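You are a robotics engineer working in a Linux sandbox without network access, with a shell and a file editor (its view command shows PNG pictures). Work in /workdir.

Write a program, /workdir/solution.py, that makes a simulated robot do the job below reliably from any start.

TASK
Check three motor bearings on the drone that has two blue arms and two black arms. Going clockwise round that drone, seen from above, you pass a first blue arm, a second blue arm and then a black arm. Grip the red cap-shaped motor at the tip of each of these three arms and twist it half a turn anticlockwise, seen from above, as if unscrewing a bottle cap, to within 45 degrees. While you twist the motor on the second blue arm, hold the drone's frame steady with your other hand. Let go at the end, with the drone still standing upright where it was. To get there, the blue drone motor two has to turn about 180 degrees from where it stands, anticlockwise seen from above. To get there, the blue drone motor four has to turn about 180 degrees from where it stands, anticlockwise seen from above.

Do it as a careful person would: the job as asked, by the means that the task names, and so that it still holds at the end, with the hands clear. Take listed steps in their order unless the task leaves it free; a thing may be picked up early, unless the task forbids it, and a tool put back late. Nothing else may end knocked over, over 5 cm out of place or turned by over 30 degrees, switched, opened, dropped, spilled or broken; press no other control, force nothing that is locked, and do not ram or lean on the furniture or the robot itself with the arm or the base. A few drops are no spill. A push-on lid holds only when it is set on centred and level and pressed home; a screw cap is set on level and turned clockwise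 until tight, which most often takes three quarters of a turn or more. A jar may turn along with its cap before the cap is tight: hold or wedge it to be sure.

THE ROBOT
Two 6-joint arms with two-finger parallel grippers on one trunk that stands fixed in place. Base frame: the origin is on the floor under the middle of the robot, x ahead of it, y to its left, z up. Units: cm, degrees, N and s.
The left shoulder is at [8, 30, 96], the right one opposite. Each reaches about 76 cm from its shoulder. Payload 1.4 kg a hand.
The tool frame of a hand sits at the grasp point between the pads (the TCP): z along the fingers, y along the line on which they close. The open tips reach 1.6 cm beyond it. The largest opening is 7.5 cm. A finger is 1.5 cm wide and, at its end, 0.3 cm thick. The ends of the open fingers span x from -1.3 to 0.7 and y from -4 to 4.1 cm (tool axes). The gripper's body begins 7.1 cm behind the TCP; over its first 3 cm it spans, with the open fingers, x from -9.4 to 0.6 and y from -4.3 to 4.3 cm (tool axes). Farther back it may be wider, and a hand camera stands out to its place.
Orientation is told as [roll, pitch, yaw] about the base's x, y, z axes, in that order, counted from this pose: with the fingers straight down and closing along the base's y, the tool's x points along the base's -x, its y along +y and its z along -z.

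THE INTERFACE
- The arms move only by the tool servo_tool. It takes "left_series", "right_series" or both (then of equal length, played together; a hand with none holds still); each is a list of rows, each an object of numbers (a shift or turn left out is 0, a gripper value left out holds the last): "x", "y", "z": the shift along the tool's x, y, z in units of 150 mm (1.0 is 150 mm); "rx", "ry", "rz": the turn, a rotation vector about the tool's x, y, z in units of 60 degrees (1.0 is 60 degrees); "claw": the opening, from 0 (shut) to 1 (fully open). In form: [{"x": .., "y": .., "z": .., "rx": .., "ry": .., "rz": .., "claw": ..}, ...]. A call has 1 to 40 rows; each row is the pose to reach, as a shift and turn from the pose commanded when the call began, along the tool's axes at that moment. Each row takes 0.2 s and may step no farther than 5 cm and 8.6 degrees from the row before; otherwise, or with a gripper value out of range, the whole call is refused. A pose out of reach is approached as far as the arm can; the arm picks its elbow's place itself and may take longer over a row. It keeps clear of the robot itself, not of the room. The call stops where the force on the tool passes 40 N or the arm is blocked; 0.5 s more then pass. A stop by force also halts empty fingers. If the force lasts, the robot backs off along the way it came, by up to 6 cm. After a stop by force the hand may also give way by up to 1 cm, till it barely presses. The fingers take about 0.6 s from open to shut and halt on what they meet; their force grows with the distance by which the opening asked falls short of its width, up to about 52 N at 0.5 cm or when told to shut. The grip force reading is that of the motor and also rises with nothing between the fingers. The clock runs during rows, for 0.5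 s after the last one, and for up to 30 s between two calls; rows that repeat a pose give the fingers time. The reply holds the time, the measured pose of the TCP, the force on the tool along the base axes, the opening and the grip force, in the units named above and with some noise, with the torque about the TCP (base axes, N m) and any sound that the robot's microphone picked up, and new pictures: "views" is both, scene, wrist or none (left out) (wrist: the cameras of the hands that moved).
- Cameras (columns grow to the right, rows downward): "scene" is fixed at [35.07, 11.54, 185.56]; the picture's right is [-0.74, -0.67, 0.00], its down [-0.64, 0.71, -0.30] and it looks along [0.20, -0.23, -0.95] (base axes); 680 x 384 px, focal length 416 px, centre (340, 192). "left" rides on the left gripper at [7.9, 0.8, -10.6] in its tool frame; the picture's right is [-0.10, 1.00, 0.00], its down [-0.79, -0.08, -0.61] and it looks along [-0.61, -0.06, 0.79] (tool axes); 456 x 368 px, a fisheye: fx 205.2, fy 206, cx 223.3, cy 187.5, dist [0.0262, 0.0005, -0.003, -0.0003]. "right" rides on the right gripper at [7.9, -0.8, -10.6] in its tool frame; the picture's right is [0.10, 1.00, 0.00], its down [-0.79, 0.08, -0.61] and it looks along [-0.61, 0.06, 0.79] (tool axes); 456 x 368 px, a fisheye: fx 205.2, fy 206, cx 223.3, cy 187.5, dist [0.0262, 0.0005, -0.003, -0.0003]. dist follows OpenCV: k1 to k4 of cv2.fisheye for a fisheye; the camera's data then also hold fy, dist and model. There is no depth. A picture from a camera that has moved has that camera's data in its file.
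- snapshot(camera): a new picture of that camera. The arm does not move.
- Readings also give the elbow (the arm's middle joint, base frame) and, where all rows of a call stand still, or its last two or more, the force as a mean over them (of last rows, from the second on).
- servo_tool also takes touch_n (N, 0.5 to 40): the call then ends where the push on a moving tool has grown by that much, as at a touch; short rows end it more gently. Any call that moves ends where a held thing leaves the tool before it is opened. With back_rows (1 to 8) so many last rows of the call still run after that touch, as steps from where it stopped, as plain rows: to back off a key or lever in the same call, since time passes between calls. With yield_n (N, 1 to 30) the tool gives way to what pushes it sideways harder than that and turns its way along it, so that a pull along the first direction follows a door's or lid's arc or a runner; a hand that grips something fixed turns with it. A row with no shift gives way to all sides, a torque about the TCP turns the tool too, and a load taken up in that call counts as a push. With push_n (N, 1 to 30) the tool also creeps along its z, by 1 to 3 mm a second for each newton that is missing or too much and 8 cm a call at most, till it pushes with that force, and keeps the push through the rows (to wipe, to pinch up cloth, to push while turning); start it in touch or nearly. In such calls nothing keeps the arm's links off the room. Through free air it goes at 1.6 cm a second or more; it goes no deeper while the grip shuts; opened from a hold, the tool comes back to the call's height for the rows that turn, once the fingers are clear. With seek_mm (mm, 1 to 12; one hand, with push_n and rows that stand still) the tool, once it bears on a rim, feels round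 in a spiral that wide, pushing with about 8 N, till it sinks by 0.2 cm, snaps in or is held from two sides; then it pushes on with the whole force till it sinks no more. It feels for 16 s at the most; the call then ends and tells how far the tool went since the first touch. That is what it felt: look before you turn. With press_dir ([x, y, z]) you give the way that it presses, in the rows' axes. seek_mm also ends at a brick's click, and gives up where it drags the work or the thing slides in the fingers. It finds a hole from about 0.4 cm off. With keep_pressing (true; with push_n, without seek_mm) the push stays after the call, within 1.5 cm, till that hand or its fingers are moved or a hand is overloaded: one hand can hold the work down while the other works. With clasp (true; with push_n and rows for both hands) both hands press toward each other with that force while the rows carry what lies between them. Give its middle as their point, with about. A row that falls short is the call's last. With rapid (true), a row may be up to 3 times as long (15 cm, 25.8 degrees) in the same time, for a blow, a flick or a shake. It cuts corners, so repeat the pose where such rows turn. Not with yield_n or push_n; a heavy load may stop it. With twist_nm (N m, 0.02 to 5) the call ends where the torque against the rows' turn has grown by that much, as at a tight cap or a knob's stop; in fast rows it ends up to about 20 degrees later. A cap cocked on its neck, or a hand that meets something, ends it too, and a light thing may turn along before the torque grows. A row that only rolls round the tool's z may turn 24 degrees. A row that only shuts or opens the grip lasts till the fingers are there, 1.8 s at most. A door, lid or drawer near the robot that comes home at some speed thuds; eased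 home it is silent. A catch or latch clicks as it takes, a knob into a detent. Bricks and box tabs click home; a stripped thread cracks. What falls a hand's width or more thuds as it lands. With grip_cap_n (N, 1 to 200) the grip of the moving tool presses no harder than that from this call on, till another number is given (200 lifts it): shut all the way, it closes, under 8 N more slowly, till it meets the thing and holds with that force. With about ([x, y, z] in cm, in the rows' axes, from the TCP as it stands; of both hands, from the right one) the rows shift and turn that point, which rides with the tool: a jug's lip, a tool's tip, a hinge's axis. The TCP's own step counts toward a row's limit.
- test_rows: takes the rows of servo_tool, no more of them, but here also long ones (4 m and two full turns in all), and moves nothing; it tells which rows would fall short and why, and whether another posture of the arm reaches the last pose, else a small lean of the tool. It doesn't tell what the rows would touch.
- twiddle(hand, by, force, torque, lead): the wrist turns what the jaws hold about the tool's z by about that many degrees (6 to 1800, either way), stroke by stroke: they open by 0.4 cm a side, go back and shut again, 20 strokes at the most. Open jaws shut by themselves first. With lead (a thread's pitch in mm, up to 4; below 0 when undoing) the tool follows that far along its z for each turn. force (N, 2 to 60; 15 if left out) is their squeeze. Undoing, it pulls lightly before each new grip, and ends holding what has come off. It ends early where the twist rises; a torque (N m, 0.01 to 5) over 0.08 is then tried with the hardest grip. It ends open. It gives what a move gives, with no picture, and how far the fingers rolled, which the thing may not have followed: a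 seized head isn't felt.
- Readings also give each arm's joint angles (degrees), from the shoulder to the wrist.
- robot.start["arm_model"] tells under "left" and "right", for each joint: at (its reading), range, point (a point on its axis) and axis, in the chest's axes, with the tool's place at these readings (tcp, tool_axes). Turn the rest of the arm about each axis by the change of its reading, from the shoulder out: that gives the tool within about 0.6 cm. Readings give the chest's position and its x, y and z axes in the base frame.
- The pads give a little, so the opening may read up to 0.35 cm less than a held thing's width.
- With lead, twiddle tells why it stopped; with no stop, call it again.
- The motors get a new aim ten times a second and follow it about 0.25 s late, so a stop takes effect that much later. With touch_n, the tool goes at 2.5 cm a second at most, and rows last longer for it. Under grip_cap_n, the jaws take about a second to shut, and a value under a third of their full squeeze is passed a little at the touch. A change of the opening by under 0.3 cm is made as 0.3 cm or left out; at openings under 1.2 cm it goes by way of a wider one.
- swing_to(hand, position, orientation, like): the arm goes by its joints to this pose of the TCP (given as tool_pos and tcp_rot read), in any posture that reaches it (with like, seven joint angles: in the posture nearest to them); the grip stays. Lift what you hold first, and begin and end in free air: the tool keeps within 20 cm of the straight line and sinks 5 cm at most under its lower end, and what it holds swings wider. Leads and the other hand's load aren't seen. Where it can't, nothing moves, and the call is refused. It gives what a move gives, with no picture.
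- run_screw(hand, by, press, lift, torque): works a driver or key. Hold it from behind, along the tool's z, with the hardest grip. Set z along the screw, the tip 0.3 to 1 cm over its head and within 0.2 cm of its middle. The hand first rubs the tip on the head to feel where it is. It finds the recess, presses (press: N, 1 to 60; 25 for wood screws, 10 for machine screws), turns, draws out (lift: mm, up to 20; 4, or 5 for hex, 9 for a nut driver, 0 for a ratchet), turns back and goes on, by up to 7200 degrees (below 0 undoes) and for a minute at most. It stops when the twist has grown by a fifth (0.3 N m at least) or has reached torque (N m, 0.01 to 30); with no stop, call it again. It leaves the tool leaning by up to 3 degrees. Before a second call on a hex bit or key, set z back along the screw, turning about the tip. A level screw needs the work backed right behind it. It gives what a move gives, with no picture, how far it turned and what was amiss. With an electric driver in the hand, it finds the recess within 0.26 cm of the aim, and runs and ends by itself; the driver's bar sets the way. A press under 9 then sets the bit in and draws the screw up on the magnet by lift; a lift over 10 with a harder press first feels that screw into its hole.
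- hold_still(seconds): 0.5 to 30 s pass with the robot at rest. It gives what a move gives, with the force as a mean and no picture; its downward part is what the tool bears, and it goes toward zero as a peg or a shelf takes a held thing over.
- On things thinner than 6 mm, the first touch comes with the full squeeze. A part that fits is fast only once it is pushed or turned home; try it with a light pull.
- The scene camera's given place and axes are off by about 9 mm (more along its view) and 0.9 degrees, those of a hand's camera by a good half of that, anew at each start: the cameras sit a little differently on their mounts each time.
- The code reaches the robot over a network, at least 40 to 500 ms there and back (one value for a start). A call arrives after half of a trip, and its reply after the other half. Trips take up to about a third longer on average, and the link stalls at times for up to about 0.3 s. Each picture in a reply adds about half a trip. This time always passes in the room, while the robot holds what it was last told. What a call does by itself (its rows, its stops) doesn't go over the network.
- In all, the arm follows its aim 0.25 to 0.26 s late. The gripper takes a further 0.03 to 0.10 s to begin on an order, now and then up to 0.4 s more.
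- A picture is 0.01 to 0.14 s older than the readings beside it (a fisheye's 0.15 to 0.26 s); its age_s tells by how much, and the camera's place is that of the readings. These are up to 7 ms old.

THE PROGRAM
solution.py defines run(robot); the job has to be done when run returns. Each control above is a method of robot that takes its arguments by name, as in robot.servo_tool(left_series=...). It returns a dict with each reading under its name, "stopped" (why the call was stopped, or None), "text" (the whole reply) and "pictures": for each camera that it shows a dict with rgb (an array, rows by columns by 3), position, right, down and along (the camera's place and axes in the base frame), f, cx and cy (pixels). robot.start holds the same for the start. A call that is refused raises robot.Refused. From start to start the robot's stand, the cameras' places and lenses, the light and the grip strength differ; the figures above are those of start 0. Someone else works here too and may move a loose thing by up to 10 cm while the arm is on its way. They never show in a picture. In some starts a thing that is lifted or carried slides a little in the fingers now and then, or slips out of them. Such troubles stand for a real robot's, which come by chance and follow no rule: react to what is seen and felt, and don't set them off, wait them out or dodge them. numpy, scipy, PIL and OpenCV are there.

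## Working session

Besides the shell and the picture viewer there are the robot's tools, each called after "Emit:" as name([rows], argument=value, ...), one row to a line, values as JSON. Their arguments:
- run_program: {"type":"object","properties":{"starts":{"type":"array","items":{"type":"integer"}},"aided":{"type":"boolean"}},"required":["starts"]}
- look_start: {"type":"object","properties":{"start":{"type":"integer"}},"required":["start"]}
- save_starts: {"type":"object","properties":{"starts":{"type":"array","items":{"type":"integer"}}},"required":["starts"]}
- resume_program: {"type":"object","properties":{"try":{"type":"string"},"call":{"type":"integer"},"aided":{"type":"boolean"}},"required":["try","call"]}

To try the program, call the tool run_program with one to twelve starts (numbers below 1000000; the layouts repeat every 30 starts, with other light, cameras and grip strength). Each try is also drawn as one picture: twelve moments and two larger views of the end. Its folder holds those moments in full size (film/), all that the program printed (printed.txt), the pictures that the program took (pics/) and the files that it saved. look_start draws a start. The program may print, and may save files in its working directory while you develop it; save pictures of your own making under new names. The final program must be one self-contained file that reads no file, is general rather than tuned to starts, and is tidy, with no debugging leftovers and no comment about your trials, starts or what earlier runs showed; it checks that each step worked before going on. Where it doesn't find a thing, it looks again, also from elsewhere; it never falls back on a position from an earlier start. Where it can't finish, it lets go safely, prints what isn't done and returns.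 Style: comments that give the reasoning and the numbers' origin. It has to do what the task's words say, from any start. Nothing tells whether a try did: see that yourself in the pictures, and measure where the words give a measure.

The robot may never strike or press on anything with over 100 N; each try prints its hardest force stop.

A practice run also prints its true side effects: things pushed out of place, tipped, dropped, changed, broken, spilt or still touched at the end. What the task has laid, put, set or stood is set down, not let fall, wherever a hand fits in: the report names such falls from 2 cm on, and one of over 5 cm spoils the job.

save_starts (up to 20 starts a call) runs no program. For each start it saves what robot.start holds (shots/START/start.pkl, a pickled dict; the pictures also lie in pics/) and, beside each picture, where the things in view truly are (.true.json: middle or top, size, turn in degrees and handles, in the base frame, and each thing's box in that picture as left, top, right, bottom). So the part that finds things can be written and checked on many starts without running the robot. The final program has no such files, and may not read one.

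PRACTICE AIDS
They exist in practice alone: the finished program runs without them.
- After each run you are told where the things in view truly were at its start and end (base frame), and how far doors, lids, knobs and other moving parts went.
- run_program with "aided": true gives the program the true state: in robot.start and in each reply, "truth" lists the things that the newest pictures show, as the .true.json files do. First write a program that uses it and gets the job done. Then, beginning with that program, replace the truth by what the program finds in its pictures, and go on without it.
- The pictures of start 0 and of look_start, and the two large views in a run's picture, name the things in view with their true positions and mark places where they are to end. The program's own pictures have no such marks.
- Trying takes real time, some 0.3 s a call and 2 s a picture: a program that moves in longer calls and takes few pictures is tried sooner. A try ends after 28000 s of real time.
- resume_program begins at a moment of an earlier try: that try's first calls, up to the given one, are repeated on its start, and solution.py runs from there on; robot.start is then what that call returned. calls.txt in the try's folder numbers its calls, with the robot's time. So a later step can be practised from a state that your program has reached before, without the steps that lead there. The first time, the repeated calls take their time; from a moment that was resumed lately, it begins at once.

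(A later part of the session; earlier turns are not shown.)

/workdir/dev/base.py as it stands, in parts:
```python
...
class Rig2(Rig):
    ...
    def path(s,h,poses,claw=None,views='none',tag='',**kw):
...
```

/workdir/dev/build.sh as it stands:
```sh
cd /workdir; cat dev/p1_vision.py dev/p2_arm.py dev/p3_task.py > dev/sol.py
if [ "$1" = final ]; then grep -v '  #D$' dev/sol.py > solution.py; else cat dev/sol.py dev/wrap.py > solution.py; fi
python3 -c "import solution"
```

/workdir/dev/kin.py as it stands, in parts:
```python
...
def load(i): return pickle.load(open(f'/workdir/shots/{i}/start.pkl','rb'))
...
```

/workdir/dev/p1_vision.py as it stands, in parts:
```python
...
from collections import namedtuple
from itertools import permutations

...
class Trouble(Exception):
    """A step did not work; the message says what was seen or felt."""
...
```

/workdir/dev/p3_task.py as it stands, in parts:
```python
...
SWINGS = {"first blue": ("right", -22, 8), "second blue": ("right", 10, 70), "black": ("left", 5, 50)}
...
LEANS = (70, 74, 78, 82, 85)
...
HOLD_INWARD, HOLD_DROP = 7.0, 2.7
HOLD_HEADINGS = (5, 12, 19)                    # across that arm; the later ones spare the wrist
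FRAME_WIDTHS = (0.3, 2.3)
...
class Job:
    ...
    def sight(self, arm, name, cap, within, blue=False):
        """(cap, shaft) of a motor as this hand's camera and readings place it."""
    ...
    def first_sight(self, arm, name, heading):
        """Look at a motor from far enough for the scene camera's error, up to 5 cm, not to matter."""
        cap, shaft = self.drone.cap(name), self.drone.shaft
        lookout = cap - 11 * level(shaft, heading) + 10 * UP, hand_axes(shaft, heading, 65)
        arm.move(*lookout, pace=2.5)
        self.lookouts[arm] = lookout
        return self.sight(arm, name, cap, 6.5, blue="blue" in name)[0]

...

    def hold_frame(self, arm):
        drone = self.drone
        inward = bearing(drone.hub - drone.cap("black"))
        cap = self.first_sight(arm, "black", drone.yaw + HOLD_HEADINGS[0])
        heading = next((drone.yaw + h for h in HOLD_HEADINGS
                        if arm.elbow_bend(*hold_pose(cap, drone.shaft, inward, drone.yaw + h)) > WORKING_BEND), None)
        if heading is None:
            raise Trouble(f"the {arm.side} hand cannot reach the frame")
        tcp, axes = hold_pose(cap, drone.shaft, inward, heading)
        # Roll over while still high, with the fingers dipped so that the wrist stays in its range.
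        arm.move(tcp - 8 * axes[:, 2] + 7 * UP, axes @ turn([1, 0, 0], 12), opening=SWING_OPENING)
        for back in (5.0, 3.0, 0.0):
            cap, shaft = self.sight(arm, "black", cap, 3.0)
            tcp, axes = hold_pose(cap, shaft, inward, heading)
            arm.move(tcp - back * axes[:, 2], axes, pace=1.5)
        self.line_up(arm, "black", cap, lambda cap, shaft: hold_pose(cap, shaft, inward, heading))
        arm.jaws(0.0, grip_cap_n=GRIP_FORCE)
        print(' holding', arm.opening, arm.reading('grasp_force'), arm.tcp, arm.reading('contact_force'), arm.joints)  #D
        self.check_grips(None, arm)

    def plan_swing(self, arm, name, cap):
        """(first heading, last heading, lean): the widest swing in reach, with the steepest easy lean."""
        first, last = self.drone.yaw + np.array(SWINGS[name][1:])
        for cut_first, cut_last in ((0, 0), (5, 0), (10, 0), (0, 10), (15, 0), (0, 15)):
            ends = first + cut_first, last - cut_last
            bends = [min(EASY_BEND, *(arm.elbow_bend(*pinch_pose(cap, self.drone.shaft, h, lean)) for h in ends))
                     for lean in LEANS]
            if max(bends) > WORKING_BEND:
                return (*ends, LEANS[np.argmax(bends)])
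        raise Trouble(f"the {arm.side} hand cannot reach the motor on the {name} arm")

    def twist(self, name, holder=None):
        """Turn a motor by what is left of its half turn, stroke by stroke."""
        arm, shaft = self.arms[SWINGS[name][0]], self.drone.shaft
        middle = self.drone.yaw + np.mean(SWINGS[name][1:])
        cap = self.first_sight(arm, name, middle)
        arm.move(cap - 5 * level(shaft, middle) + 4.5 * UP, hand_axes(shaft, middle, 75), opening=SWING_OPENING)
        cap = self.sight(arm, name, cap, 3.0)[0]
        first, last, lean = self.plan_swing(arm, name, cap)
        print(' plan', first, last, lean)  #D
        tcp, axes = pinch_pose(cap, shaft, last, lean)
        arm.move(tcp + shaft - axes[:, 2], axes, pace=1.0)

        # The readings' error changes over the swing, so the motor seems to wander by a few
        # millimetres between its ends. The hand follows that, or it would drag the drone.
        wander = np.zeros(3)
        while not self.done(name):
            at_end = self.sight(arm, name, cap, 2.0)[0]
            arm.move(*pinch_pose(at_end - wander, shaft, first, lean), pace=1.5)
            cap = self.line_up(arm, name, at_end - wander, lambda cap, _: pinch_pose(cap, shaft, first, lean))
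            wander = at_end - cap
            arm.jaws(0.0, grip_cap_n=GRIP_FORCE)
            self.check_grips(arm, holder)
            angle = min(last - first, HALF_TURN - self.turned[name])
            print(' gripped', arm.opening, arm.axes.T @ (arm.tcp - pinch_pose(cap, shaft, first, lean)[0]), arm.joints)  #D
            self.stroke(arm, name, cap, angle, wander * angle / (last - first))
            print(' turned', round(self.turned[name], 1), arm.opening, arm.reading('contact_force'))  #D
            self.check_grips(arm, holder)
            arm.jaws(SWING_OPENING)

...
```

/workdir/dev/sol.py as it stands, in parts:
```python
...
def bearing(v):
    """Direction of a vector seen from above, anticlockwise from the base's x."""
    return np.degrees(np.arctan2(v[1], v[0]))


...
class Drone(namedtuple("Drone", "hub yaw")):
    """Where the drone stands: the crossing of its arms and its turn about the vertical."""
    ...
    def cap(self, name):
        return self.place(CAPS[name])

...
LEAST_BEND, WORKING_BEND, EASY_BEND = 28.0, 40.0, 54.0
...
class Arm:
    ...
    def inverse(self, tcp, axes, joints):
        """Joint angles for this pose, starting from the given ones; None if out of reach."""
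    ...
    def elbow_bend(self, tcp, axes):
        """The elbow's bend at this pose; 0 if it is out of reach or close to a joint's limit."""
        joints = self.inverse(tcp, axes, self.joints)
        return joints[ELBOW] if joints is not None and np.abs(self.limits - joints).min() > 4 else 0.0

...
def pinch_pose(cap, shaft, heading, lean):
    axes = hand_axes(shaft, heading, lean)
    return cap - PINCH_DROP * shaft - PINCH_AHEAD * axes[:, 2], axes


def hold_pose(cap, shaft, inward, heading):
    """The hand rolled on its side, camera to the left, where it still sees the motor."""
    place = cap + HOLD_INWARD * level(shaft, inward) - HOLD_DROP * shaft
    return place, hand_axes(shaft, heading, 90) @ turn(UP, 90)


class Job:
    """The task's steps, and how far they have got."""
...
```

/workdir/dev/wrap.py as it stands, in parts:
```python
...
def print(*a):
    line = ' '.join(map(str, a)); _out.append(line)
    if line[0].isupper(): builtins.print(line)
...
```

Emit:
run_program(starts=[81917,222226], aided=true)

```text
start 81917: the program ran to its end; ended at 173 s after 87 calls; force stops 0; side effects: none; picture: runs/015_start81917/film.png
truly, at the start (base frame, cm): blue-armed drone middle [64.4, 2.2, 88.0], turned -90.0 degrees; blue drone motor one middle [41.7, -5.1, 90.8], turned to -0.0 degrees (shut 0.0, open 360.0); blue drone motor two middle [56.0, 21.2, 88.2], turned to 0.0 degrees (shut 0.0, open 360.0); blue drone motor four middle [72.7, -16.4, 92.7], turned to -0.0 degrees (shut 0.0, open 360.0); two-pin plug middle [55.0, -27.7, 76.7], turned -86.0 degrees; long usb cable middle [54.8, 38.1, 77.9]; slim battery middle [56.6, 22.9, 77.7], turned 168.0 degrees; small battery red lead middle [56.5, 36.4, 76.4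]; small battery black lead middle [56.9, 36.3, 76.5]; adapter cord middle [55.0, -19.4, 76.6]; short usb cable middle [57.8, 37.3, 77.5]; big battery middle [59.5, 25.6, 77.8], turned 162.0 degrees; green-label battery middle [59.8, 30.2, 77.5], turned 168.0 degrees; blue battery middle [57.0, 19.4, 77.3], turned 176.0 degrees; small battery middle [61.7, 33.7, 77.0], turned 174.0 degrees; small battery plug middle [60.5, 37.8, 76.4], turned -96.0 degrees
truly, at the end (base frame, cm): blue-armed drone middle [64.5, 2.3, 88.0], turned -89.0 degrees; blue drone motor one middle [41.9, -5.4, 90.8], turned to 0.0 degrees (shut 0.0, open 360.0); blue drone motor two middle [55.8, 21.1, 88.2], turned to 0.0 degrees (shut 0.0, open 360.0); blue drone motor four middle [73.1, -16.1, 92.7], turned to 164.4 degrees (shut 0.0, open 360.0); silver-nut propeller middle [64.4, 15.5, 92.2], turned -90.0 degrees; black drone motor one middle [64.4, 15.5, 90.0], turned to -0.0 degrees (shut 0.0, open 360.0); skid drone motor three middle [65.9, -23.2, 90.1], turned to 0.0 degrees (shut 0.0, open 360.0); long usb cable middle [54.8, 38.1, 77.9]; slim battery middle [56.6, 22.9, 77.7], turned 168.0 degrees; short usb cable middle [57.8, 37.3, 77.5]; big battery middle [59.5, 25.6, 77.8], turned 162.0 degrees; green-label battery middle [59.8, 30.2, 77.5], turned 168.0 degrees; small battery red lead middle [56.5, 36.4, 76.4]; small battery black lead middle [56.9, 36.3, 76.5]; blue battery middle [57.0, 19.4, 77.3], turned 176.0 degrees; small battery middle [61.7, 33.7, 77.0], turned 174.0 degrees
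truly, parts that move: blue drone motor one turns from 0 (shut) to 360 (open) degrees: -0 at the start, -0 to -0 on the way, 0 at the end; blue drone motor two turns from 0 (shut) to 360 (open) degrees: 0 at the start, 0 to 0 on the way, 0 at the end; blue drone motor four turns from 0 (shut) to 360 (open) degrees: -0 at the start, -0.7 to 164.4 on the way, 164.4 at the end; skid drone motor three turns from 0 (shut) to 360 (open) degrees: 0 at the start, 0 to 0 on the way, 0 at the end; printer power key slides from 0 (shut) to 2 (open) mm: -0 at the start, -0 to -0 on the way, -0 at the end; black drone motor one turns from 0 (shut) to 360 (open) degrees: -0 at the start, -0 to -0 on the way, -0 at the end; skid drone motor one turns from 0 (shut) to 360 (open) degrees: 0 at the start, 0 to 0 on the way, 0 at the end; black drone motor two turns from 0 (shut) to 360 (open) degrees: -0 at the start, -0 to -0 on the way, -0 at the end
Looking again, as the left arm cannot reach [53.8 13.2 87.7].
Looking again, as the left arm cannot reach [53.8 13.2 87.7].
Looking again, as the left arm cannot reach [53.8 13.2 87.7].
Not finished: the left arm cannot reach [53.8 13.2 87.7].
Motor on the first blue arm: turned by 179 degrees.
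Motor on the second blue arm: turned by 0 degrees, not done.
Motor on the black arm: turned by 0 degrees, not done.

start 222226: the program ran to its end; ended at 262 s after 157 calls; force stops 0; side effects: none; picture: runs/015_start222226/film.png
truly, at the start (base frame, cm): blue-armed drone middle [69.4, -2.8, 88.0], turned -90.0 degrees; blue drone motor one middle [46.7, -10.1, 90.8], turned to -0.0 degrees (shut 0.0, open 360.0); blue drone motor two middle [61.0, 16.2, 88.2], turned to 0.0 degrees (shut 0.0, open 360.0); blue drone motor four middle [77.7, -21.4, 92.7], turned to -0.0 degrees (shut 0.0, open 360.0); long usb cable middle [59.8, 33.1, 77.9]; two-pin plug middle [60.0, -32.7, 76.7], turned -86.0 degrees; adapter cord middle [60.0, -24.4, 76.6]; small battery red lead middle [61.5, 31.4, 76.4]; small battery black lead middle [61.9, 31.3, 76.5]; short usb cable middle [62.8, 32.3, 77.5]; long cable small plug middle [55.0, 48.9, 76.3], turned 0.0 degrees; slim battery middle [61.6, 17.9, 77.7], turned 168.0 degrees; short cable small plug middle [59.0, 45.9, 76.3], turned 0.0 degrees; green-label battery middle [64.8, 25.2, 77.5], turned 168.0 degrees; small battery plug middle [65.5, 32.8, 76.4], turned -96.0 degrees; grey battery plug middle [58.3, -12.6, 76.4], turned -177.0 degrees
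truly, at the end (base frame, cm): blue-armed drone middle [69.7, -3.2, 88.0], turned -91.0 degrees; blue drone motor one middle [46.9, -10.1, 90.8], turned to 184.4 degrees (shut 0.0, open 360.0); blue drone motor two middle [61.8, 15.9, 88.2], turned to 185.3 degrees (shut 0.0, open 360.0); blue drone motor four middle [77.6, -22.0, 92.7], turned to 164.2 degrees (shut 0.0, open 360.0); skid drone motor three middle [70.9, -28.2, 90.1], turned to 0.0 degrees (shut 0.0, open 360.0); long usb cable middle [59.8, 33.1, 77.9]; short usb cable middle [62.8, 32.3, 77.5]; small battery red lead middle [61.5, 31.4, 76.4]; small battery black lead middle [61.9, 31.3, 76.5]; silver-nut propeller middle [69.4, 10.4, 92.2], turned -90.0 degrees; two-pin plug middle [60.0, -32.7, 76.7], turned -86.0 degrees; green-label battery middle [64.8, 25.2, 77.5], turned 168.0 degrees; black drone motor one middle [69.4, 10.4, 90.0], turned to -0.0 degrees (shut 0.0, open 360.0); slim battery middle [61.6, 17.9, 77.7], turned 168.0 degrees; adapter cord middle [60.0, -24.4, 76.6]; big battery middle [64.5, 20.6, 77.8], turned 162.0 degrees
truly, parts that move: blue drone motor one turns from 0 (shut) to 360 (open) degrees: -0 at the start, -0 to 184.4 on the way, 184.4 at the end; blue drone motor two turns from 0 (shut) to 360 (open) degrees: 0 at the start, -0.1 to 185.3 on the way, 185.3 at the end; blue drone motor four turns from 0 (shut) to 360 (open) degrees: -0 at the start, -0.8 to 164.2 on the way, 164.2 at the end; skid drone motor three turns from 0 (shut) to 360 (open) degrees: 0 at the start, 0 to 0 on the way, 0 at the end; black drone motor one turns from 0 (shut) to 360 (open) degrees: -0 at the start, -0 to -0 on the way, -0 at the end; skid drone motor one turns from 0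 (shut) to 360 (open) degrees: 0 at the start, 0 to 0 on the way, 0 at the end; black drone motor two turns from 0 (shut) to 360 (open) degrees: -0 at the start, -0 to -0 on the way, -0 at the end
Motor on the first blue arm: turned by 180 degrees.
Motor on the second blue arm: turned by 180 degrees.
Motor on the black arm: turned by 180 degrees.
```

```bash
cd /workdir; grep -A12 -m1 -n "turned 17" runs/015_start81917/debug.txt | cut -c1-160; echo; grep -E "plan|gripped|holding" runs/015_start222226/debug.txt | head -9; python3 - <<'E'
import sys,pickle,glob,numpy as np
sys.path.insert(0,'/workdir/dev')
import sol as S
np.set_printoptions(precision=1,suppress=True,linewidth=200)
log=pickle.load(open('runs/015_start81917/log.pkl','rb'))
class R: pass
r=R(); r.start=log[0][2]
j=S.Job(r); a=j.arms['left']; print(a.limits)
for i,(n,k,rep) in enumerate(log[52:70]):
    if n=='servo_tool' and 'left_series' in k: print(i+52,np.array(rep['left_joint angles'])[S.MOVING_JOINTS],rep['left_tool_pos'])
# max of each joint over all logged runs
for run in sorted(glob.glob('runs/01[125]_*')):
    log=pickle.load(open(run+'/log.pkl','rb'))
    out=[]
    for s in ('left','right'):
        J=np.array([np.array(rep[s+'_joint angles'])[S.MOVING_JOINTS] for n,k,rep in log if s+'_joint angles' in rep])
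        L=j.arms[s].limits
        out.append(np.minimum(J.min(0)-L[0],L[1]-J.max(0)).round())
    print(run[5:],*out)
E
```

```text
48: turned 178.9 2.65 [5.8, 1.8, 0.5]
49- drone Drone(hub=array([63.91,  1.57, 91.41]), yaw=np.float64(1.687069732591425))
50-  sight black [56.97 20.61 90.56] [1.97 0.49 1.4 ] in tool [ 2.2   1.5  15.13]
51-  sight black [55.5  20.47 89.48] [-1.47 -0.14 -1.08] in tool [ 7.65 -4.41  5.01]
52-Looking again, as the left arm cannot reach [53.8 13.2 87.7].
53- drone Drone(hub=array([63.88,  1.58, 91.46]), yaw=np.float64(1.6853153436397008))
54-  sight black [56.97 20.6  90.6 ] [1.98 0.48 1.4 ] in tool [ 2.18  0.8  15.25]
55-  sight black [55.54 20.46 89.46] [-1.43 -0.14 -1.14] in tool [ 7.71 -4.38  5.13]
56-Looking again, as the left arm cannot reach [53.8 13.2 87.7].
57- drone Drone(hub=array([63.9 ,  1.56, 91.45]), yaw=np.float64(1.6180659361997982))
58-  sight black [56.95 20.58 90.6 ] [1.93 0.46 1.39] in tool [ 2.31  1.01 15.25]
59-  sight black [55.52 20.46 89.45] [-1.43 -0.12 -1.14] in tool [ 7.71 -4.55  5.03]
60-Looking again, as the left arm cannot reach [53.8 13.2 87.7].

 plan -21.480629224460955 8.519370775539045 85
 gripped 2.64 [-0.08 -0.07  0.43] [ 14.8  74.8  40.4 -23.6 126.8  -4.3]
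 gripped 2.71 [-0.4  -0.06  0.  ] [ 15.   74.1  40.5 -22.4 126.9  -4.5]
 gripped 2.71 [ 0.16  0.   -0.3 ] [ 14.9  75.   40.3 -23.7 125.7  -5. ]
 gripped 2.69 [-0.25 -0.03  0.04] [ 15.1  78.1  32.6 -18.3 127.6  -4.7]
 gripped 2.71 [-0.17 -0.11 -0.34] [ 15.1  78.2  32.7 -19.2 127.   -4.7]
 gripped 2.71 [ 0.57  0.04 -0.21] [ 14.8  78.2  33.6 -19.3 125.6  -4.8]
 holding 1.54 17.2 [62.26  8.96 88.06] [-2.5, 1.1, 1.4] [ 34.3  61.7  92.  -62.5 132.  -78.8]
 plan 12.903827463651595 72.9038274636516 70
[[-148.  -88.    2.  -88.    2. -118.]
 [ 173.  118.  175.   88.  178.  118.]]
57 [ 25.2 -10.3 134.5  -6.9 116.   19.5] [44.26, 18.59, 98.95]
59 [ 36.7  26.2 124.6 -46.1 130.7 -73.6] [52.24, 13.06, 95.61]
61 [ 40.9  21.4 131.8 -46.7 135.1 -71.6] [48.24, 12.85, 95.5]
62 [ 25.2 -11.4 135.   -6.1 116.   19.8] [43.82, 18.79, 99.03]
63 [ -0.6 -20.8 125.6   4.8  89.1   0. ] [45.02, 30.17, 108.01]
65 [ 24.9 -10.9 135.1  -6.9 116.5  19.4] [44.07, 19.05, 98.91]
67 [ 36.8  26.2 124.1 -44.9 131.1 -73.3] [52.24, 12.95, 95.59]
69 [ 40.9  21.3 131.4 -46.3 134.9 -71.7] [48.38, 12.7, 95.63]
011_start12 [136.  51.  49.  16.  33.  38.] [138.  49.  35.  28.  34.  74.]
011_start13 [135.  62.  41.   2.  33.  32.] [127.  47.  28.  28.  39.  81.]
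011_start16 [134.  55.  50.  12.  32.  35.] [141.  43.  32.  28.  32.  72.]
011_start22 [132.  58.  48.   7.  29.  35.] [134.  53.  25.  28.  34.  74.]
011_start31 [138.  58.  42.   5.  33.  34.] [128.  50.  26.  28.  39.  84.]
011_start38 [136.  53.  49.  11.  34.  35.] [136.  48.  32.  28.  37.  80.]
011_start4 [135.  55.  49.  10.  32.  32.] [139.  45.  33.  28.  34.  75.]
011_start7 [131.  57.  48.  10.  27.  32.] [137.  53.  24.  28.  32.  70.]
012_start13 [135.  61.  40.   1.  23.  32.] [127.  56.  30.  28.  39.  81.]
012_start16 [134.  53.  43.  12.  23.  34.] [141.  42.  32.  28.  31.  70.]
012_start6 [126.  54.  45.  14.  22.  28.] [142.  50.  22.  28.  28.  61.]
012_start7 [131.  56.  47.   9.  21.  31.] [136.  53.  24.  28.  32.  71.]
015_start222226 [134.  56.  47.  14.  24.  35.] [141.  40.  31.  28.  31.  68.]
015_start81917 [132.  67.  40.  28.  43.  44.] [148.  54.  49.  28.  45. 112.]
```

```bash
cd /workdir; python3 - <<'E'
import sys,pickle,glob,numpy as np
sys.path.insert(0,'/workdir/dev')
import sol as S
np.set_printoptions(precision=0,suppress=True,linewidth=200)
log=pickle.load(open('runs/015_start81917/log.pkl','rb'))
class R: pass
r=R(); r.start=log[0][2]
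j=S.Job(r); a=j.arms['left']
q0=np.array([36.7,26.2,124.6,-46.1,130.7,-73.6])
a.limits=a.limits+np.array([[0,0,0,-30,0,0],[0,0,0,30,0,0]])
for lay,hub in (('L1',(64.4,2.2)),('L1-2',(62.4,2.2)),('L3',(64.4,-2.8)),('L2',(64.4,-7.8)),('L0',(69.4,-2.8))):
    d=S.Drone(np.array([*hub,91.6]),0.0); cap=d.cap('black')+[-1,-0.5,0]
    inward=S.bearing(d.hub-d.cap('black'))
    for h in (5,12,19,26):
        tcp,axes=S.hold_pose(cap,d.shaft,inward,h)
        print(lay,h,*[a.inverse(tcp-b*axes[:,2],axes,q0) for b in (5,4,0)])
E
grep -h holding runs/01[125]*/debug.txt
```

```text
L1 5 [ 36.  54. 123. -87. 131. -84.] [ 35.  54. 121. -86. 130. -84.] [ 32.  57. 113. -80. 127. -84.]
L1 12 [ 38.  54. 117. -81. 140. -83.] [ 37.  55. 116. -80. 139. -83.] [ 33.  57. 108. -75. 135. -83.]
L1 19 [ 40.  56. 111. -75. 149. -82.] [ 39.  56. 109. -74. 147. -82.] [ 34.  59. 102. -70. 143. -82.]
L1 26 [ 41.  57. 103. -66. 156. -80.] [ 39.  58. 102. -66. 155. -80.] [ 35.  60.  96. -63. 151. -81.]
L1-2 5 [ 38.  53. 127. -91. 133. -84.] [ 37.  53. 125. -89. 132. -84.] [ 33.  55. 117. -83. 128. -84.]
L1-2 12 [ 40.  53. 122. -84. 142. -83.] [ 39.  54. 120. -83. 141. -83.] [ 35.  56. 113. -78. 137. -83.]
L1-2 19 [ 41.  54. 115. -77. 150. -82.] [ 40.  55. 114. -77. 149. -82.] [ 36.  57. 107. -73. 145. -82.]
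L1-2 26 [ 42.  56. 108. -69. 158. -79.] [ 41.  56. 107. -68. 157. -80.] [ 37.  58. 102. -66. 152. -80.]
L3 5 [ 42.  56. 115. -82. 137. -84.] [ 41.  57. 113. -80. 136. -84.] [ 37.  59. 104. -74. 132. -84.]
L3 12 [ 43.  57. 108. -75. 145. -83.] [ 42.  58. 106. -74. 144. -83.] [ 38.  61.  99. -69. 140. -83.]
L3 19 [ 44.  59. 101. -68. 153. -82.] [ 43.  60.  99. -67. 152. -82.] [ 39.  63.  93. -63. 148. -82.]
L3 26 [ 45.  61.  92. -59. 161. -79.] [ 44.  62.  91. -58. 160. -79.] [ 40.  65.  86. -56. 156. -80.]
L2 5 [ 46.  59. 105. -75. 141. -84.] [ 45.  60. 103. -74. 141. -84.] [ 42.  63.  94. -68. 137. -84.]
L2 12 [ 48.  61.  97. -68. 150. -83.] [ 47.  62.  95. -67. 149. -83.] [ 43.  65.  88. -63. 145. -83.]
L2 19 [ 49.  64.  89. -60. 157. -81.] [ 48.  65.  87. -59. 156. -81.] [ 43.  68.  81. -56. 152. -82.]
L2 26 [ 49.  67.  79. -49. 165. -77.] [ 48.  68.  78. -49. 164. -78.] [ 44.  70.  72. -48. 160. -79.]
L0 5 [ 37.  60. 103. -74. 132. -84.] [ 37.  61. 101. -72. 132. -84.] [ 33.  64.  91. -66. 129. -84.]
L0 12 [ 39.  62.  96. -68. 141. -83.] [ 38.  63.  94. -67. 140. -83.] [ 35.  66.  85. -61. 137. -83.]
L0 19 [ 40.  64.  88. -61. 149. -82.] [ 39.  65.  86. -60. 148. -82.] [ 36.  69.  78. -55. 145. -82.]
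L0 26 [ 41.  67.  79. -52. 157. -80.] [ 40.  68.  77. -51. 156. -80.] [ 36.  72.  69. -47. 152. -81.]
 holding 1.42 20.7 [64.79  9.77 86.5 ] [-1.2, 2.1, 0.5] [ 31.6  66.7  86.5 -63.1 127.3 -79.7]
 holding 1.5 17.0 [58.12 14.05 87.45] [-3.4, 1.2, 1.7] [ 32.   55.8 110.7 -75.1 130.2 -83.1]
 holding 1.5 17.4 [62.51  9.14 88.02] [-2.7, 0.8, 0.8] [ 33.9  62.9  91.5 -65.1 131.3 -80.5]
 holding 1.49 18.1 [58.93  9.55 86.41] [-1.2, 1.2, 0.1] [ 35.9  60.  101.6 -69.3 132.9 -80. ]
 holding 1.4 17.9 [60.83 14.2  85.37] [-0.8, -0.7, -0.2] [ 29.4  60.5 104.4 -71.9 125.5 -82.2]
 holding 1.44 19.9 [64.17  9.34 86.79] [-1.3, 0.4, 1.6] [ 32.   65.2  89.3 -64.2 125.8 -80.9]
 holding 1.45 16.1 [61.56  9.07 88.93] [-1.9, -0.7, 0.2] [ 34.3  62.8  94.7 -72.6 129.9 -85.5]
 holding 1.45 17.6 [59.65  9.04 86.73] [-1.8, 1.8, 1.8] [ 36.2  61.1  97.8 -66.  134.6 -83.7]
 holding 1.46 18.1 [58.26 14.08 87.48] [-1.4, 1.0, 1.4] [ 31.7  56.5 110.7 -77.1 129.3 -83.3]
 holding 1.43 17.9 [62.43  9.04 87.97] [-2.6, 0.7, 1.9] [ 34.2  64.7  90.6 -69.  131.9 -81.3]
 holding 1.43 21.2 [58.48  4.15 87.23] [-3.2, 3.0, 3.5] [ 41.3  64.2  92.  -67.9 137.8 -81.1]
 holding 1.43 18.1 [59.6   9.04 86.73] [-2.8, 0.8, 2.6] [ 36.1  62.   98.  -69.1 134.  -84.6]
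 holding 1.54 17.2 [62.26  8.96 88.06] [-2.5, 1.1, 1.4] [ 34.3  61.7  92.  -62.5 132.  -78.8]
```

```bash
cd /workdir; python3 - <<'E'
import sys,pickle,glob,numpy as np
sys.path.insert(0,'/workdir/dev')
import sol as S
np.set_printoptions(precision=0,suppress=True,linewidth=200)
log=pickle.load(open('runs/015_start222226/log.pkl','rb'))
class R: pass
r=R(); r.start=log[0][2]
j=S.Job(r); a=j.arms['right']
q0=np.array([14.8,74.8,40.4,-23.6,126.8,-4.3])
sh=S.Drone(np.zeros(3),0).shaft
for x in (78.7,79.2,79.7,80.2,80.7,81.2):
  for lean in (85,89):
    out=[]
    for h in (-22,-17,-12,-7,0,8):
        q=a.inverse(*S.pinch_pose(np.array([x,-21.2,93.2]),sh,h,lean),q0)
        out.append(None if q is None else round(q[2]))
    print(x,lean,out)
E
grep -h -E "sight first" runs/01[125]*_start{4,12,16,38,222226}/debug.txt 2>/dev/null | awk '{print $5}' | sort -n | awk '{a[NR]=$1} END{print a[1],a[int(NR/2)],a[NR]}'; grep -E "sight first|TRUE|gripped" runs/015_start222226/debug.txt | sed -n 1,50p | cut -c1-140
```

```text
78.7 85 [42, 48, 53, 56, 59, 60]
78.7 89 [45, 51, 55, 59, 61, 62]
79.2 85 [37, 44, 50, 53, 56, 57]
79.2 89 [40, 47, 52, 56, 59, 60]
79.7 85 [31, 40, 46, 50, 53, 54]
79.7 89 [35, 43, 49, 53, 56, 57]
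80.2 85 [20, 35, 42, 46, 49, 50]
80.2 89 [28, 39, 45, 49, 52, 54]
80.7 85 [None, 28, 37, 42, 46, 47]
80.7 89 [None, 33, 41, 45, 49, 50]
81.2 85 [None, None, 30, 37, 41, 42]
81.2 89 [None, 25, 36, 41, 45, 46]
77.19 78.72 79.89
      TRUE 1 ([69.4, -2.8, 88.0], -90.0, 0) [-0.0, 0.0, -0.0]
  sight first blue [ 78.84 -21.31  92.48] [ 0.47  0.28 -0.27] in tool [ 4.41  1.93 14.42]
  sight first blue [ 78.91 -21.62  92.88] [ 0.07 -0.31  0.4 ] in tool [ 2.59 -0.09  5.84]
  sight first blue [ 78.89 -21.37  93.15] [-0.02  0.25  0.27] in tool [0.52 0.27 1.17]
  sight first blue [ 78.62 -21.22  93.14] [-0.28  0.15 -0.02] in tool [-0.16  0.06 -0.22]
      TRUE 14 ([69.4, -2.8, 88.0], -90.0, 0) [0.0, 0.0, -0.8]
 gripped 2.64 [-0.08 -0.07  0.43] [ 14.8  74.8  40.4 -23.6 126.8  -4.3]
      TRUE 15 ([69.5, -2.8, 88.0], -89.0, 0) [-0.0, 0.0, 29.0]
  sight first blue [ 79.2  -21.28  93.42] [ 0.58 -0.06  0.29] in tool [-0.47  0.    0.09]
  sight first blue [ 78.82 -21.17  93.1 ] [-0.1  -0.03 -0.31] in tool [0.16 0.01 0.17]
      TRUE 20 ([69.5, -2.8, 88.0], -89.0, 0) [0.0, 0.0, 28.0]
 gripped 2.71 [-0.4  -0.06  0.  ] [ 15.   74.1  40.5 -22.4 126.9  -4.5]
      TRUE 21 ([69.6, -2.9, 88.0], -89.0, 0) [0.0, 0.0, 57.6]
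  sight first blue [ 79.34 -21.22  93.17] [ 0.52 -0.05  0.08] in tool [0.04 0.02 0.38]
  sight first blue [ 79.4  -21.17  93.35] [ 0.43 -0.07  0.5 ] in tool [-0.37  0.21  0.62]
  sight first blue [ 79.37 -21.09  93.28] [-0.03  0.07 -0.07] in tool [-0.3  -0.02  0.56]
      TRUE 28 ([69.6, -2.8, 88.0], -88.0, 0) [0.0, 0.0, 54.1]
 gripped 2.71 [ 0.16  0.   -0.3 ] [ 14.9  75.   40.3 -23.7 125.7  -5. ]
      TRUE 29 ([69.6, -2.8, 88.0], -89.0, 0) [0.0, 0.0, 84.0]
  sight first blue [ 79.63 -21.01  93.36] [0.26 0.09 0.09] in tool [-0.6   0.08  0.74]
  sight first blue [ 79.39 -21.04  93.27] [-0.28 -0.16 -0.2 ] in tool [-0.23 -0.12  0.17]
  sight first blue [ 79.34 -21.06  93.2 ] [-0.04 -0.01 -0.07] in tool [-0.06 -0.05  0.12]
      TRUE 36 ([69.6, -2.8, 88.0], -88.0, 0) [0.0, 0.0, 80.5]
 gripped 2.69 [-0.25 -0.03  0.04] [ 15.1  78.1  32.6 -18.3 127.6  -4.7]
      TRUE 37 ([69.7, -2.9, 88.0], -88.0, 0) [0.0, 0.0, 109.9]
  sight first blue [ 79.87 -21.06  93.28] [ 0.53 -0.    0.08] in tool [-0.24  0.    0.33]
  sight first blue [ 79.89 -21.02  93.34] [0.31 0.09 0.22] in tool [-0.16  0.07  0.54]
      TRUE 42 ([69.7, -2.9, 88.0], -88.0, 0) [0.0, 0.0, 109.5]
 gripped 2.71 [-0.17 -0.11 -0.34] [ 15.1  78.2  32.7 -19.2 127.   -4.7]
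      TRUE 43 ([69.7, -2.9, 88.0], -88.0, 0) [0.0, 0.0, 139.6]
  sight first blue [ 79.7  -21.06  93.18] [-0.19 -0.03 -0.15] in tool [0.05 0.02 0.42]
  sight first blue [ 79.86 -21.07  93.41] [ 0.14 -0.05  0.17] in tool [-0.49  0.21  0.47]
  sight first blue [ 79.84 -21.04  93.41] [-0.02  0.03 -0.  ] in tool [-0.42 -0.08  0.4 ]
      TRUE 50 ([69.7, -2.9, 88.0], -87.0, 0) [0.0, 0.0, 134.7]
 gripped 2.71 [ 0.57  0.04 -0.21] [ 14.8  78.2  33.6 -19.3 125.6  -4.8]
      TRUE 51 ([69.7, -2.9, 88.0], -88.0, 0) [0.0, 0.0, 164.2]
      TRUE 86 ([69.7, -2.9, 88.0], -88.0, 0) [0.7, 0.0, 164.2]
 gripped 2.64 [ 0.03 -0.08  0.09] [ 31.1  14.8 134.8 -38.  110.    0.4]
      TRUE 87 ([69.6, -3.1, 88.0], -88.0, 0) [59.9, 0.0, 164.2]
      TRUE 88 ([69.6, -3.1, 88.0], -88.0, 0) [60.0, 0.0, 164.2]
      TRUE 92 ([69.6, -3.1, 88.0], -88.0, 0) [60.3, 0.0, 164.2]
 gripped 2.66 [-0.13 -0.05 -0.01] [ 31.4  14.6 135.9 -40.  110.2   0.6]
      TRUE 93 ([69.4, -3.2, 88.0], -88.0, 0) [120.6, 0.0, 164.2]
      TRUE 94 ([69.4, -3.2, 88.0], -88.0, 0) [120.7, 0.0, 164.2]
      TRUE 100 ([69.4, -3.1, 88.0], -89.0, 0) [122.8, 0.0, 164.2]
 gripped 2.64 [-0.01  0.   -0.06] [ 31.1  14.  136.6 -40.3 107.9   0.4]
      TRUE 101 ([69.2, -3.3, 88.0], -89.0, 0) [184.3, 0.0, 164.2]
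      TRUE 102 ([69.2, -3.3, 88.0], -89.0, 0) [184.4, 0.0, 164.2]
      TRUE 125 ([69.2, -3.3, 88.0], -89.0, 0) [184.4, -0.1, 164.2]
 gripped 2.76 [-0.14 -0.04  0.06] [ 20.7  32.2 109.8 -31.2 112.8  15.6]
```

```bash
cd /workdir; python3 - <<'E'
p=open('dev/p3_task.py').read()
old=p[p.index("    def hold_frame(self, arm):"):p.index("        # Roll over while still high")]
new='''    def plan_hold(self, arm, cap, inward):
        """The first heading whose whole way in is in reach: 5 cm, and 2 for a first sight's error."""
        for heading in self.drone.yaw + np.array(HOLD_HEADINGS):
            tcp, axes = hold_pose(cap, self.drone.shaft, inward, heading)
            if all(arm.elbow_bend(tcp - back * axes[:, 2], axes) > WORKING_BEND for back in (0, 7)):
                return heading
        raise Trouble(f"the {arm.side} hand cannot reach the frame")

    def hold_frame(self, arm):
        """Pinch the black arm from above and below."""
        drone = self.drone
        inward = bearing(drone.hub - drone.cap("black"))
        cap = self.first_sight(arm, "black", drone.yaw + HOLD_HEADINGS[0])
        heading = self.plan_hold(arm, cap, inward)
        print(' hold heading', heading - drone.yaw)  #D
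        tcp, axes = hold_pose(cap, drone.shaft, inward, heading)
'''
p=p.replace(old,new)
p=p.replace("HOLD_HEADINGS = (5, 12, 19)  ","HOLD_HEADINGS = (5, 10, 15, 20)")
old=p[p.index("    def plan_swing(self"):p.index("    def twist(self")]
new='''    def plan_swing(self, arm, name, cap):
        """(first heading, last heading, lean): the widest swing in reach, with the steepest easy lean."""
        first, last = self.drone.yaw + np.array(SWINGS[name][1:])
        cuts = (0, 0), (5, 0), (10, 0), (0, 10), (15, 0), (0, 15)
        for needed, (cut_first, cut_last) in product((WORKING_BEND, LEAST_BEND + 6), cuts):
            ends = first + cut_first, last - cut_last
            bends = [min(EASY_BEND, *(arm.elbow_bend(*pinch_pose(cap, self.drone.shaft, h, lean)) for h in ends))
                     for lean in LEANS]
            if max(bends) > needed:
                return (*ends, LEANS[np.argmax(bends)])
        raise Trouble(f"the {arm.side} hand cannot reach the motor on the {name} arm")

'''
p=p.replace(old,new)
p=p.replace('''        first, last, lean = self.plan_swing(arm, name, cap)
        print(' plan', first, last, lean)  #D
        tcp, axes = pinch_pose(cap, shaft, last, lean)
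''','''        _, last, lean = self.plan_swing(arm, name, cap)
        tcp, axes = pinch_pose(cap, shaft, last, lean)
''')
p=p.replace('''            at_end = self.sight(arm, name, cap, 2.0)[0]
''','''            at_end = self.sight(arm, name, cap, 2.0)[0]
            first, last, lean = self.plan_swing(arm, name, at_end - wander)    # the drone may have crept
            print(' plan', first, last, lean)  #D
''')
open('dev/p3_task.py','w').write(p)
p=open('dev/p1_vision.py').read()
p=p.replace("from itertools import permutations","from itertools import permutations, product")
open('dev/p1_vision.py','w').write(p)
E
grep -n HOLD_HEADINGS dev/p3_task.py; sh dev/build.sh
```

```text
23:HOLD_HEADINGS = (5, 10, 15, 20)                  # across that arm; the later ones spare the wrist
159:        for heading in self.drone.yaw + np.array(HOLD_HEADINGS):
169:        cap = self.first_sight(arm, "black", drone.yaw + HOLD_HEADINGS[0])
```

Emit:
run_program(starts=[81917,222226,13,7], aided=true)

```text
start 81917: the program ran to its end; ended at 286 s after 163 calls; force stops 0; side effects: none; picture: runs/016_start81917/film.png
truly, at the start (base frame, cm): blue-armed drone middle [64.4, 2.2, 88.0], turned -90.0 degrees; blue drone motor one middle [41.7, -5.1, 90.8], turned to -0.0 degrees (shut 0.0, open 360.0); blue drone motor two middle [56.0, 21.2, 88.2], turned to 0.0 degrees (shut 0.0, open 360.0); blue drone motor four middle [72.7, -16.4, 92.7], turned to -0.0 degrees (shut 0.0, open 360.0); two-pin plug middle [55.0, -27.7, 76.7], turned -86.0 degrees; long usb cable middle [54.8, 38.1, 77.9]; slim battery middle [56.6, 22.9, 77.7], turned 168.0 degrees; small battery red lead middle [56.5, 36.4, 76.4]; small battery black lead middle [56.9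, 36.3, 76.5]; adapter cord middle [55.0, -19.4, 76.6]; short usb cable middle [57.8, 37.3, 77.5]; big battery middle [59.5, 25.6, 77.8], turned 162.0 degrees; green-label battery middle [59.8, 30.2, 77.5], turned 168.0 degrees; blue battery middle [57.0, 19.4, 77.3], turned 176.0 degrees; small battery middle [61.7, 33.7, 77.0], turned 174.0 degrees; small battery plug middle [60.5, 37.8, 76.4], turned -96.0 degrees
truly, at the end (base frame, cm): blue-armed drone middle [64.5, 2.0, 88.0], turned -92.0 degrees; blue drone motor one middle [41.6, -4.4, 90.8], turned to 182.7 degrees (shut 0.0, open 360.0); blue drone motor two middle [56.9, 21.3, 88.2], turned to 180.0 degrees (shut 0.0, open 360.0); blue drone motor four middle [72.1, -16.9, 92.7], turned to 165.0 degrees (shut 0.0, open 360.0); silver-nut propeller middle [64.4, 15.5, 92.2], turned -90.0 degrees; black drone motor one middle [64.4, 15.5, 90.0], turned to -0.0 degrees (shut 0.0, open 360.0); skid drone motor three middle [65.9, -23.2, 90.1], turned to 0.0 degrees (shut 0.0, open 360.0); long usb cable middle [54.8, 38.1, 77.9]; slim battery middle [56.6, 22.9, 77.7], turned 168.0 degrees; big battery middle [59.5, 25.6, 77.8], turned 162.0 degrees; short usb cable middle [57.8, 37.3, 77.5]; green-label battery middle [59.8, 30.2, 77.5], turned 168.0 degrees; small battery red lead middle [56.5, 36.4, 76.4]; small battery black lead middle [56.9, 36.3, 76.5]; blue battery middle [57.0, 19.4, 77.3], turned 176.0 degrees; two-pin plug middle [55.0, -27.7, 76.7], turned -86.0 degrees
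truly, parts that move: blue drone motor one turns from 0 (shut) to 360 (open) degrees: -0 at the start, -0 to 182.7 on the way, 182.7 at the end; blue drone motor two turns from 0 (shut) to 360 (open) degrees: 0 at the start, -2.2 to 180 on the way, 180 at the end; blue drone motor four turns from 0 (shut) to 360 (open) degrees: -0 at the start, -0.8 to 165 on the way, 165 at the end; skid drone motor three turns from 0 (shut) to 360 (open) degrees: 0 at the start, 0 to 0 on the way, 0 at the end; printer power key slides from 0 (shut) to 2 (open) mm: -0 at the start, -0 to -0 on the way, -0 at the end; black drone motor one turns from 0 (shut) to 360 (open) degrees: -0 at the start, -0 to -0 on the way, -0 at the end; skid drone motor one turns from 0 (shut) to 360 (open) degrees: 0 at the start, 0 to 0 on the way, 0 at the end; black drone motor two turns from 0 (shut) to 360 (open) degrees: -0 at the start, -0 to -0 on the way, -0 at the end
Motor on the first blue arm: turned by 179 degrees.
Motor on the second blue arm: turned by 179 degrees.
Motor on the black arm: turned by 180 degrees.

start 222226: the program ran to its end; ended at 282 s after 177 calls; force stops 0; side effects: none; picture: runs/016_start222226/film.png
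truly, at the start (base frame, cm): blue-armed drone middle [69.4, -2.8, 88.0], turned -90.0 degrees; blue drone motor one middle [46.7, -10.1, 90.8], turned to -0.0 degrees (shut 0.0, open 360.0); blue drone motor two middle [61.0, 16.2, 88.2], turned to 0.0 degrees (shut 0.0, open 360.0); blue drone motor four middle [77.7, -21.4, 92.7], turned to -0.0 degrees (shut 0.0, open 360.0); long usb cable middle [59.8, 33.1, 77.9]; two-pin plug middle [60.0, -32.7, 76.7], turned -86.0 degrees; adapter cord middle [60.0, -24.4, 76.6]; small battery red lead middle [61.5, 31.4, 76.4]; small battery black lead middle [61.9, 31.3, 76.5]; short usb cable middle [62.8, 32.3, 77.5]; long cable small plug middle [55.0, 48.9, 76.3], turned 0.0 degrees; slim battery middle [61.6, 17.9, 77.7], turned 168.0 degrees; short cable small plug middle [59.0, 45.9, 76.3], turned 0.0 degrees; green-label battery middle [64.8, 25.2, 77.5], turned 168.0 degrees; small battery plug middle [65.5, 32.8, 76.4], turned -96.0 degrees; grey battery plug middle [58.3, -12.6, 76.4], turned -177.0 degrees
truly, at the end (base frame, cm): blue-armed drone middle [69.7, -3.2, 88.0], turned -92.0 degrees; blue drone motor one middle [46.8, -9.7, 90.8], turned to 183.1 degrees (shut 0.0, open 360.0); blue drone motor two middle [62.0, 16.1, 88.2], turned to 183.7 degrees (shut 0.0, open 360.0); blue drone motor four middle [77.3, -22.1, 92.7], turned to 176.3 degrees (shut 0.0, open 360.0); long usb cable middle [59.8, 33.1, 77.9]; skid drone motor three middle [70.9, -28.2, 90.1], turned to 0.0 degrees (shut 0.0, open 360.0); short usb cable middle [62.8, 32.3, 77.5]; small battery red lead middle [61.5, 31.4, 76.4]; small battery black lead middle [61.9, 31.3, 76.5]; silver-nut propeller middle [69.4, 10.5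, 92.2], turned -90.0 degrees; black drone motor one middle [69.4, 10.5, 90.0], turned to -0.0 degrees (shut 0.0, open 360.0); green-label battery middle [64.8, 25.2, 77.5], turned 168.0 degrees; slim battery middle [61.6, 17.9, 77.7], turned 168.0 degrees; two-pin plug middle [60.0, -32.7, 76.7], turned -86.0 degrees; big battery middle [64.5, 20.6, 77.8], turned 162.0 degrees; adapter cord middle [60.0, -24.4, 76.6]
truly, parts that move: blue drone motor one turns from 0 (shut) to 360 (open) degrees: -0 at the start, -0 to 183.1 on the way, 183.1 at the end; blue drone motor two turns from 0 (shut) to 360 (open) degrees: 0 at the start, -1 to 183.7 on the way, 183.7 at the end; blue drone motor four turns from 0 (shut) to 360 (open) degrees: -0 at the start, -0.4 to 176.3 on the way, 176.3 at the end; skid drone motor three turns from 0 (shut) to 360 (open) degrees: 0 at the start, 0 to 0 on the way, 0 at the end; black drone motor one turns from 0 (shut) to 360 (open) degrees: -0 at the start, -0 to -0 on the way, -0 at the end; skid drone motor one turns from 0 (shut) to 360 (open) degrees: 0 at the start, 0 to 0 on the way, 0 at the end; black drone motor two turns from 0 (shut) to 360 (open) degrees: -0 at the start, -0 to -0 on the way, -0 at the end
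Motor on the first blue arm: turned by 180 degrees.
Motor on the second blue arm: turned by 180 degrees.
Motor on the black arm: turned by 180 degrees.

start 13: the program ran to its end; ended at 250 s after 153 calls; force stops 0; side effects: none; picture: runs/016_start13/film.png
truly, at the start (base frame, cm): blue-armed drone middle [64.4, 2.2, 88.0], turned -90.0 degrees; blue drone motor one middle [41.7, -5.1, 90.8], turned to -0.0 degrees (shut 0.0, open 360.0); blue drone motor two middle [56.0, 21.2, 88.2], turned to 0.0 degrees (shut 0.0, open 360.0); blue drone motor four middle [72.7, -16.4, 92.7], turned to -0.0 degrees (shut 0.0, open 360.0); two-pin plug middle [55.0, -27.7, 76.7], turned -86.0 degrees; long usb cable middle [54.8, 38.1, 77.9]; slim battery middle [56.6, 22.9, 77.7], turned 168.0 degrees; small battery red lead middle [56.5, 36.4, 76.4]; small battery black lead middle [56.9, 36.3, 76.5]; adapter cord middle [55.0, -19.4, 76.6]; short usb cable middle [57.8, 37.3, 77.5]; big battery middle [59.5, 25.6, 77.8], turned 162.0 degrees; green-label battery middle [59.8, 30.2, 77.5], turned 168.0 degrees; blue battery middle [57.0, 19.4, 77.3], turned 176.0 degrees; small battery middle [61.7, 33.7, 77.0], turned 174.0 degrees; small battery plug middle [60.5, 37.8, 76.4], turned -96.0 degrees
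truly, at the end (base frame, cm): blue-armed drone middle [64.6, 2.4, 88.0], turned -89.0 degrees; blue drone motor one middle [42.2, -5.5, 90.8], turned to 185.3 degrees (shut 0.0, open 360.0); blue drone motor two middle [55.8, 21.2, 88.2], turned to 178.9 degrees (shut 0.0, open 360.0); blue drone motor four middle [73.4, -16.0, 92.7], turned to 167.3 degrees (shut 0.0, open 360.0); skid drone motor three middle [65.9, -23.2, 90.1], turned to 0.0 degrees (shut 0.0, open 360.0); silver-nut propeller middle [64.4, 15.4, 92.2], turned -90.0 degrees; black drone motor one middle [64.4, 15.4, 90.0], turned to -0.0 degrees (shut 0.0, open 360.0); two-pin plug middle [55.0, -27.7, 76.7], turned -86.0 degrees; long usb cable middle [54.8, 38.1, 77.9]; slim battery middle [56.6, 22.9, 77.7], turned 168.0 degrees; big battery middle [59.5, 25.6, 77.8], turned 162.0 degrees; short usb cable middle [57.8, 37.3, 77.5]; green-label battery middle [59.8, 30.2, 77.5], turned 168.0 degrees; adapter cord middle [55.0, -19.4, 76.6]; small battery red lead middle [56.5, 36.4, 76.4]; small battery black lead middle [56.9, 36.3, 76.5]
truly, parts that move: blue drone motor one turns from 0 (shut) to 360 (open) degrees: -0 at the start, -0 to 185.3 on the way, 185.3 at the end; blue drone motor two turns from 0 (shut) to 360 (open) degrees: 0 at the start, -0.5 to 178.9 on the way, 178.9 at the end; blue drone motor four turns from 0 (shut) to 360 (open) degrees: -0 at the start, -1.2 to 167.3 on the way, 167.3 at the end; skid drone motor three turns from 0 (shut) to 360 (open) degrees: 0 at the start, 0 to 0 on the way, 0 at the end; printer power key slides from 0 (shut) to 2 (open) mm: -0 at the start, -0 to -0 on the way, -0 at the end; black drone motor one turns from 0 (shut) to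 360 (open) degrees: -0 at the start, -0 to -0 on the way, -0 at the end; printer preheat key slides from 0 (shut) to 2 (open) mm: -0 at the start, -0 to -0 on the way, -0 at the end; skid drone motor one turns from 0 (shut) to 360 (open) degrees: 0 at the start, 0 to 0 on the way, 0 at the end
Motor on the first blue arm: turned by 179 degrees.
Motor on the second blue arm: turned by 180 degrees.
Motor on the black arm: turned by 180 degrees.

start 7: the program ran to its end; ended at 252 s after 137 calls; force stops 0; side effects: none; picture: runs/016_start7/film.png
truly, at the start (base frame, cm): blue-armed drone middle [64.4, -2.8, 88.0], turned -90.0 degrees; blue drone motor one middle [41.7, -10.1, 90.8], turned to -0.0 degrees (shut 0.0, open 360.0); blue drone motor two middle [56.0, 16.2, 88.2], turned to 0.0 degrees (shut 0.0, open 360.0); blue drone motor four middle [72.7, -21.4, 92.7], turned to -0.0 degrees (shut 0.0, open 360.0); long usb cable middle [54.8, 33.1, 77.9]; two-pin plug middle [55.0, -32.7, 76.7], turned -86.0 degrees; adapter cord middle [55.0, -24.4, 76.6]; small battery red lead middle [56.5, 31.4, 76.4]; small battery black lead middle [56.9, 31.3, 76.5]; short usb cable middle [57.8, 32.3, 77.5]; green-label battery middle [59.8, 25.2, 77.5], turned 168.0 degrees; slim battery middle [56.6, 17.9, 77.7], turned 168.0 degrees; small battery plug middle [60.5, 32.8, 76.4], turned -96.0 degrees; big battery middle [59.5, 20.6, 77.8], turned 162.0 degrees; short cable small plug middle [54.0, 45.9, 76.3], turned 0.0 degrees; small battery middle [61.7, 28.7, 77.0], turned 174.0 degrees
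truly, at the end (base frame, cm): blue-armed drone middle [64.2, -3.2, 88.0], turned -89.0 degrees; blue drone motor one middle [41.6, -10.7, 90.8], turned to 182.3 degrees (shut 0.0, open 360.0); blue drone motor two middle [55.7, 15.7, 88.2], turned to 174.1 degrees (shut 0.0, open 360.0); blue drone motor four middle [72.7, -21.7, 92.7], turned to 168.6 degrees (shut 0.0, open 360.0); skid drone motor three middle [65.9, -28.2, 90.1], turned to 0.0 degrees (shut 0.0, open 360.0); long usb cable middle [54.8, 33.1, 77.9]; silver-nut propeller middle [64.4, 10.4, 92.2], turned -90.0 degrees; two-pin plug middle [55.0, -32.7, 76.7], turned -86.0 degrees; short usb cable middle [57.8, 32.3, 77.5]; black drone motor one middle [64.4, 10.4, 90.0], turned to -0.0 degrees (shut 0.0, open 360.0); adapter cord middle [55.0, -24.4, 76.6]; small battery red lead middle [56.5, 31.4, 76.4]; small battery black lead middle [56.9, 31.3, 76.5]; green-label battery middle [59.8, 25.2, 77.5], turned 168.0 degrees; slim battery middle [56.6, 17.9, 77.7], turned 168.0 degrees; big battery middle [59.5, 20.6, 77.8], turned 162.0 degrees
truly, parts that move: blue drone motor one turns from 0 (shut) to 360 (open) degrees: -0 at the start, -0 to 182.3 on the way, 182.3 at the end; blue drone motor two turns from 0 (shut) to 360 (open) degrees: 0 at the start, -0.4 to 174.1 on the way, 174.1 at the end; blue drone motor four turns from 0 (shut) to 360 (open) degrees: -0 at the start, -0.7 to 168.6 on the way, 168.6 at the end; skid drone motor three turns from 0 (shut) to 360 (open) degrees: 0 at the start, 0 to 0 on the way, 0 at the end; printer power key slides from 0 (shut) to 2 (open) mm: -0 at the start, -0 to -0 on the way, -0 at the end; black drone motor one turns from 0 (shut) to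 360 (open) degrees: -0 at the start, -0 to -0 on the way, -0 at the end; skid drone motor one turns from 0 (shut) to 360 (open) degrees: 0 at the start, 0 to 0 on the way, 0 at the end; black drone motor two turns from 0 (shut) to 360 (open) degrees: -0 at the start, -0 to -0 on the way, -0 at the end
Motor on the first blue arm: turned by 180 degrees.
Motor on the second blue arm: turned by 180 degrees.
Motor on the black arm: turned by 178 degrees.
```

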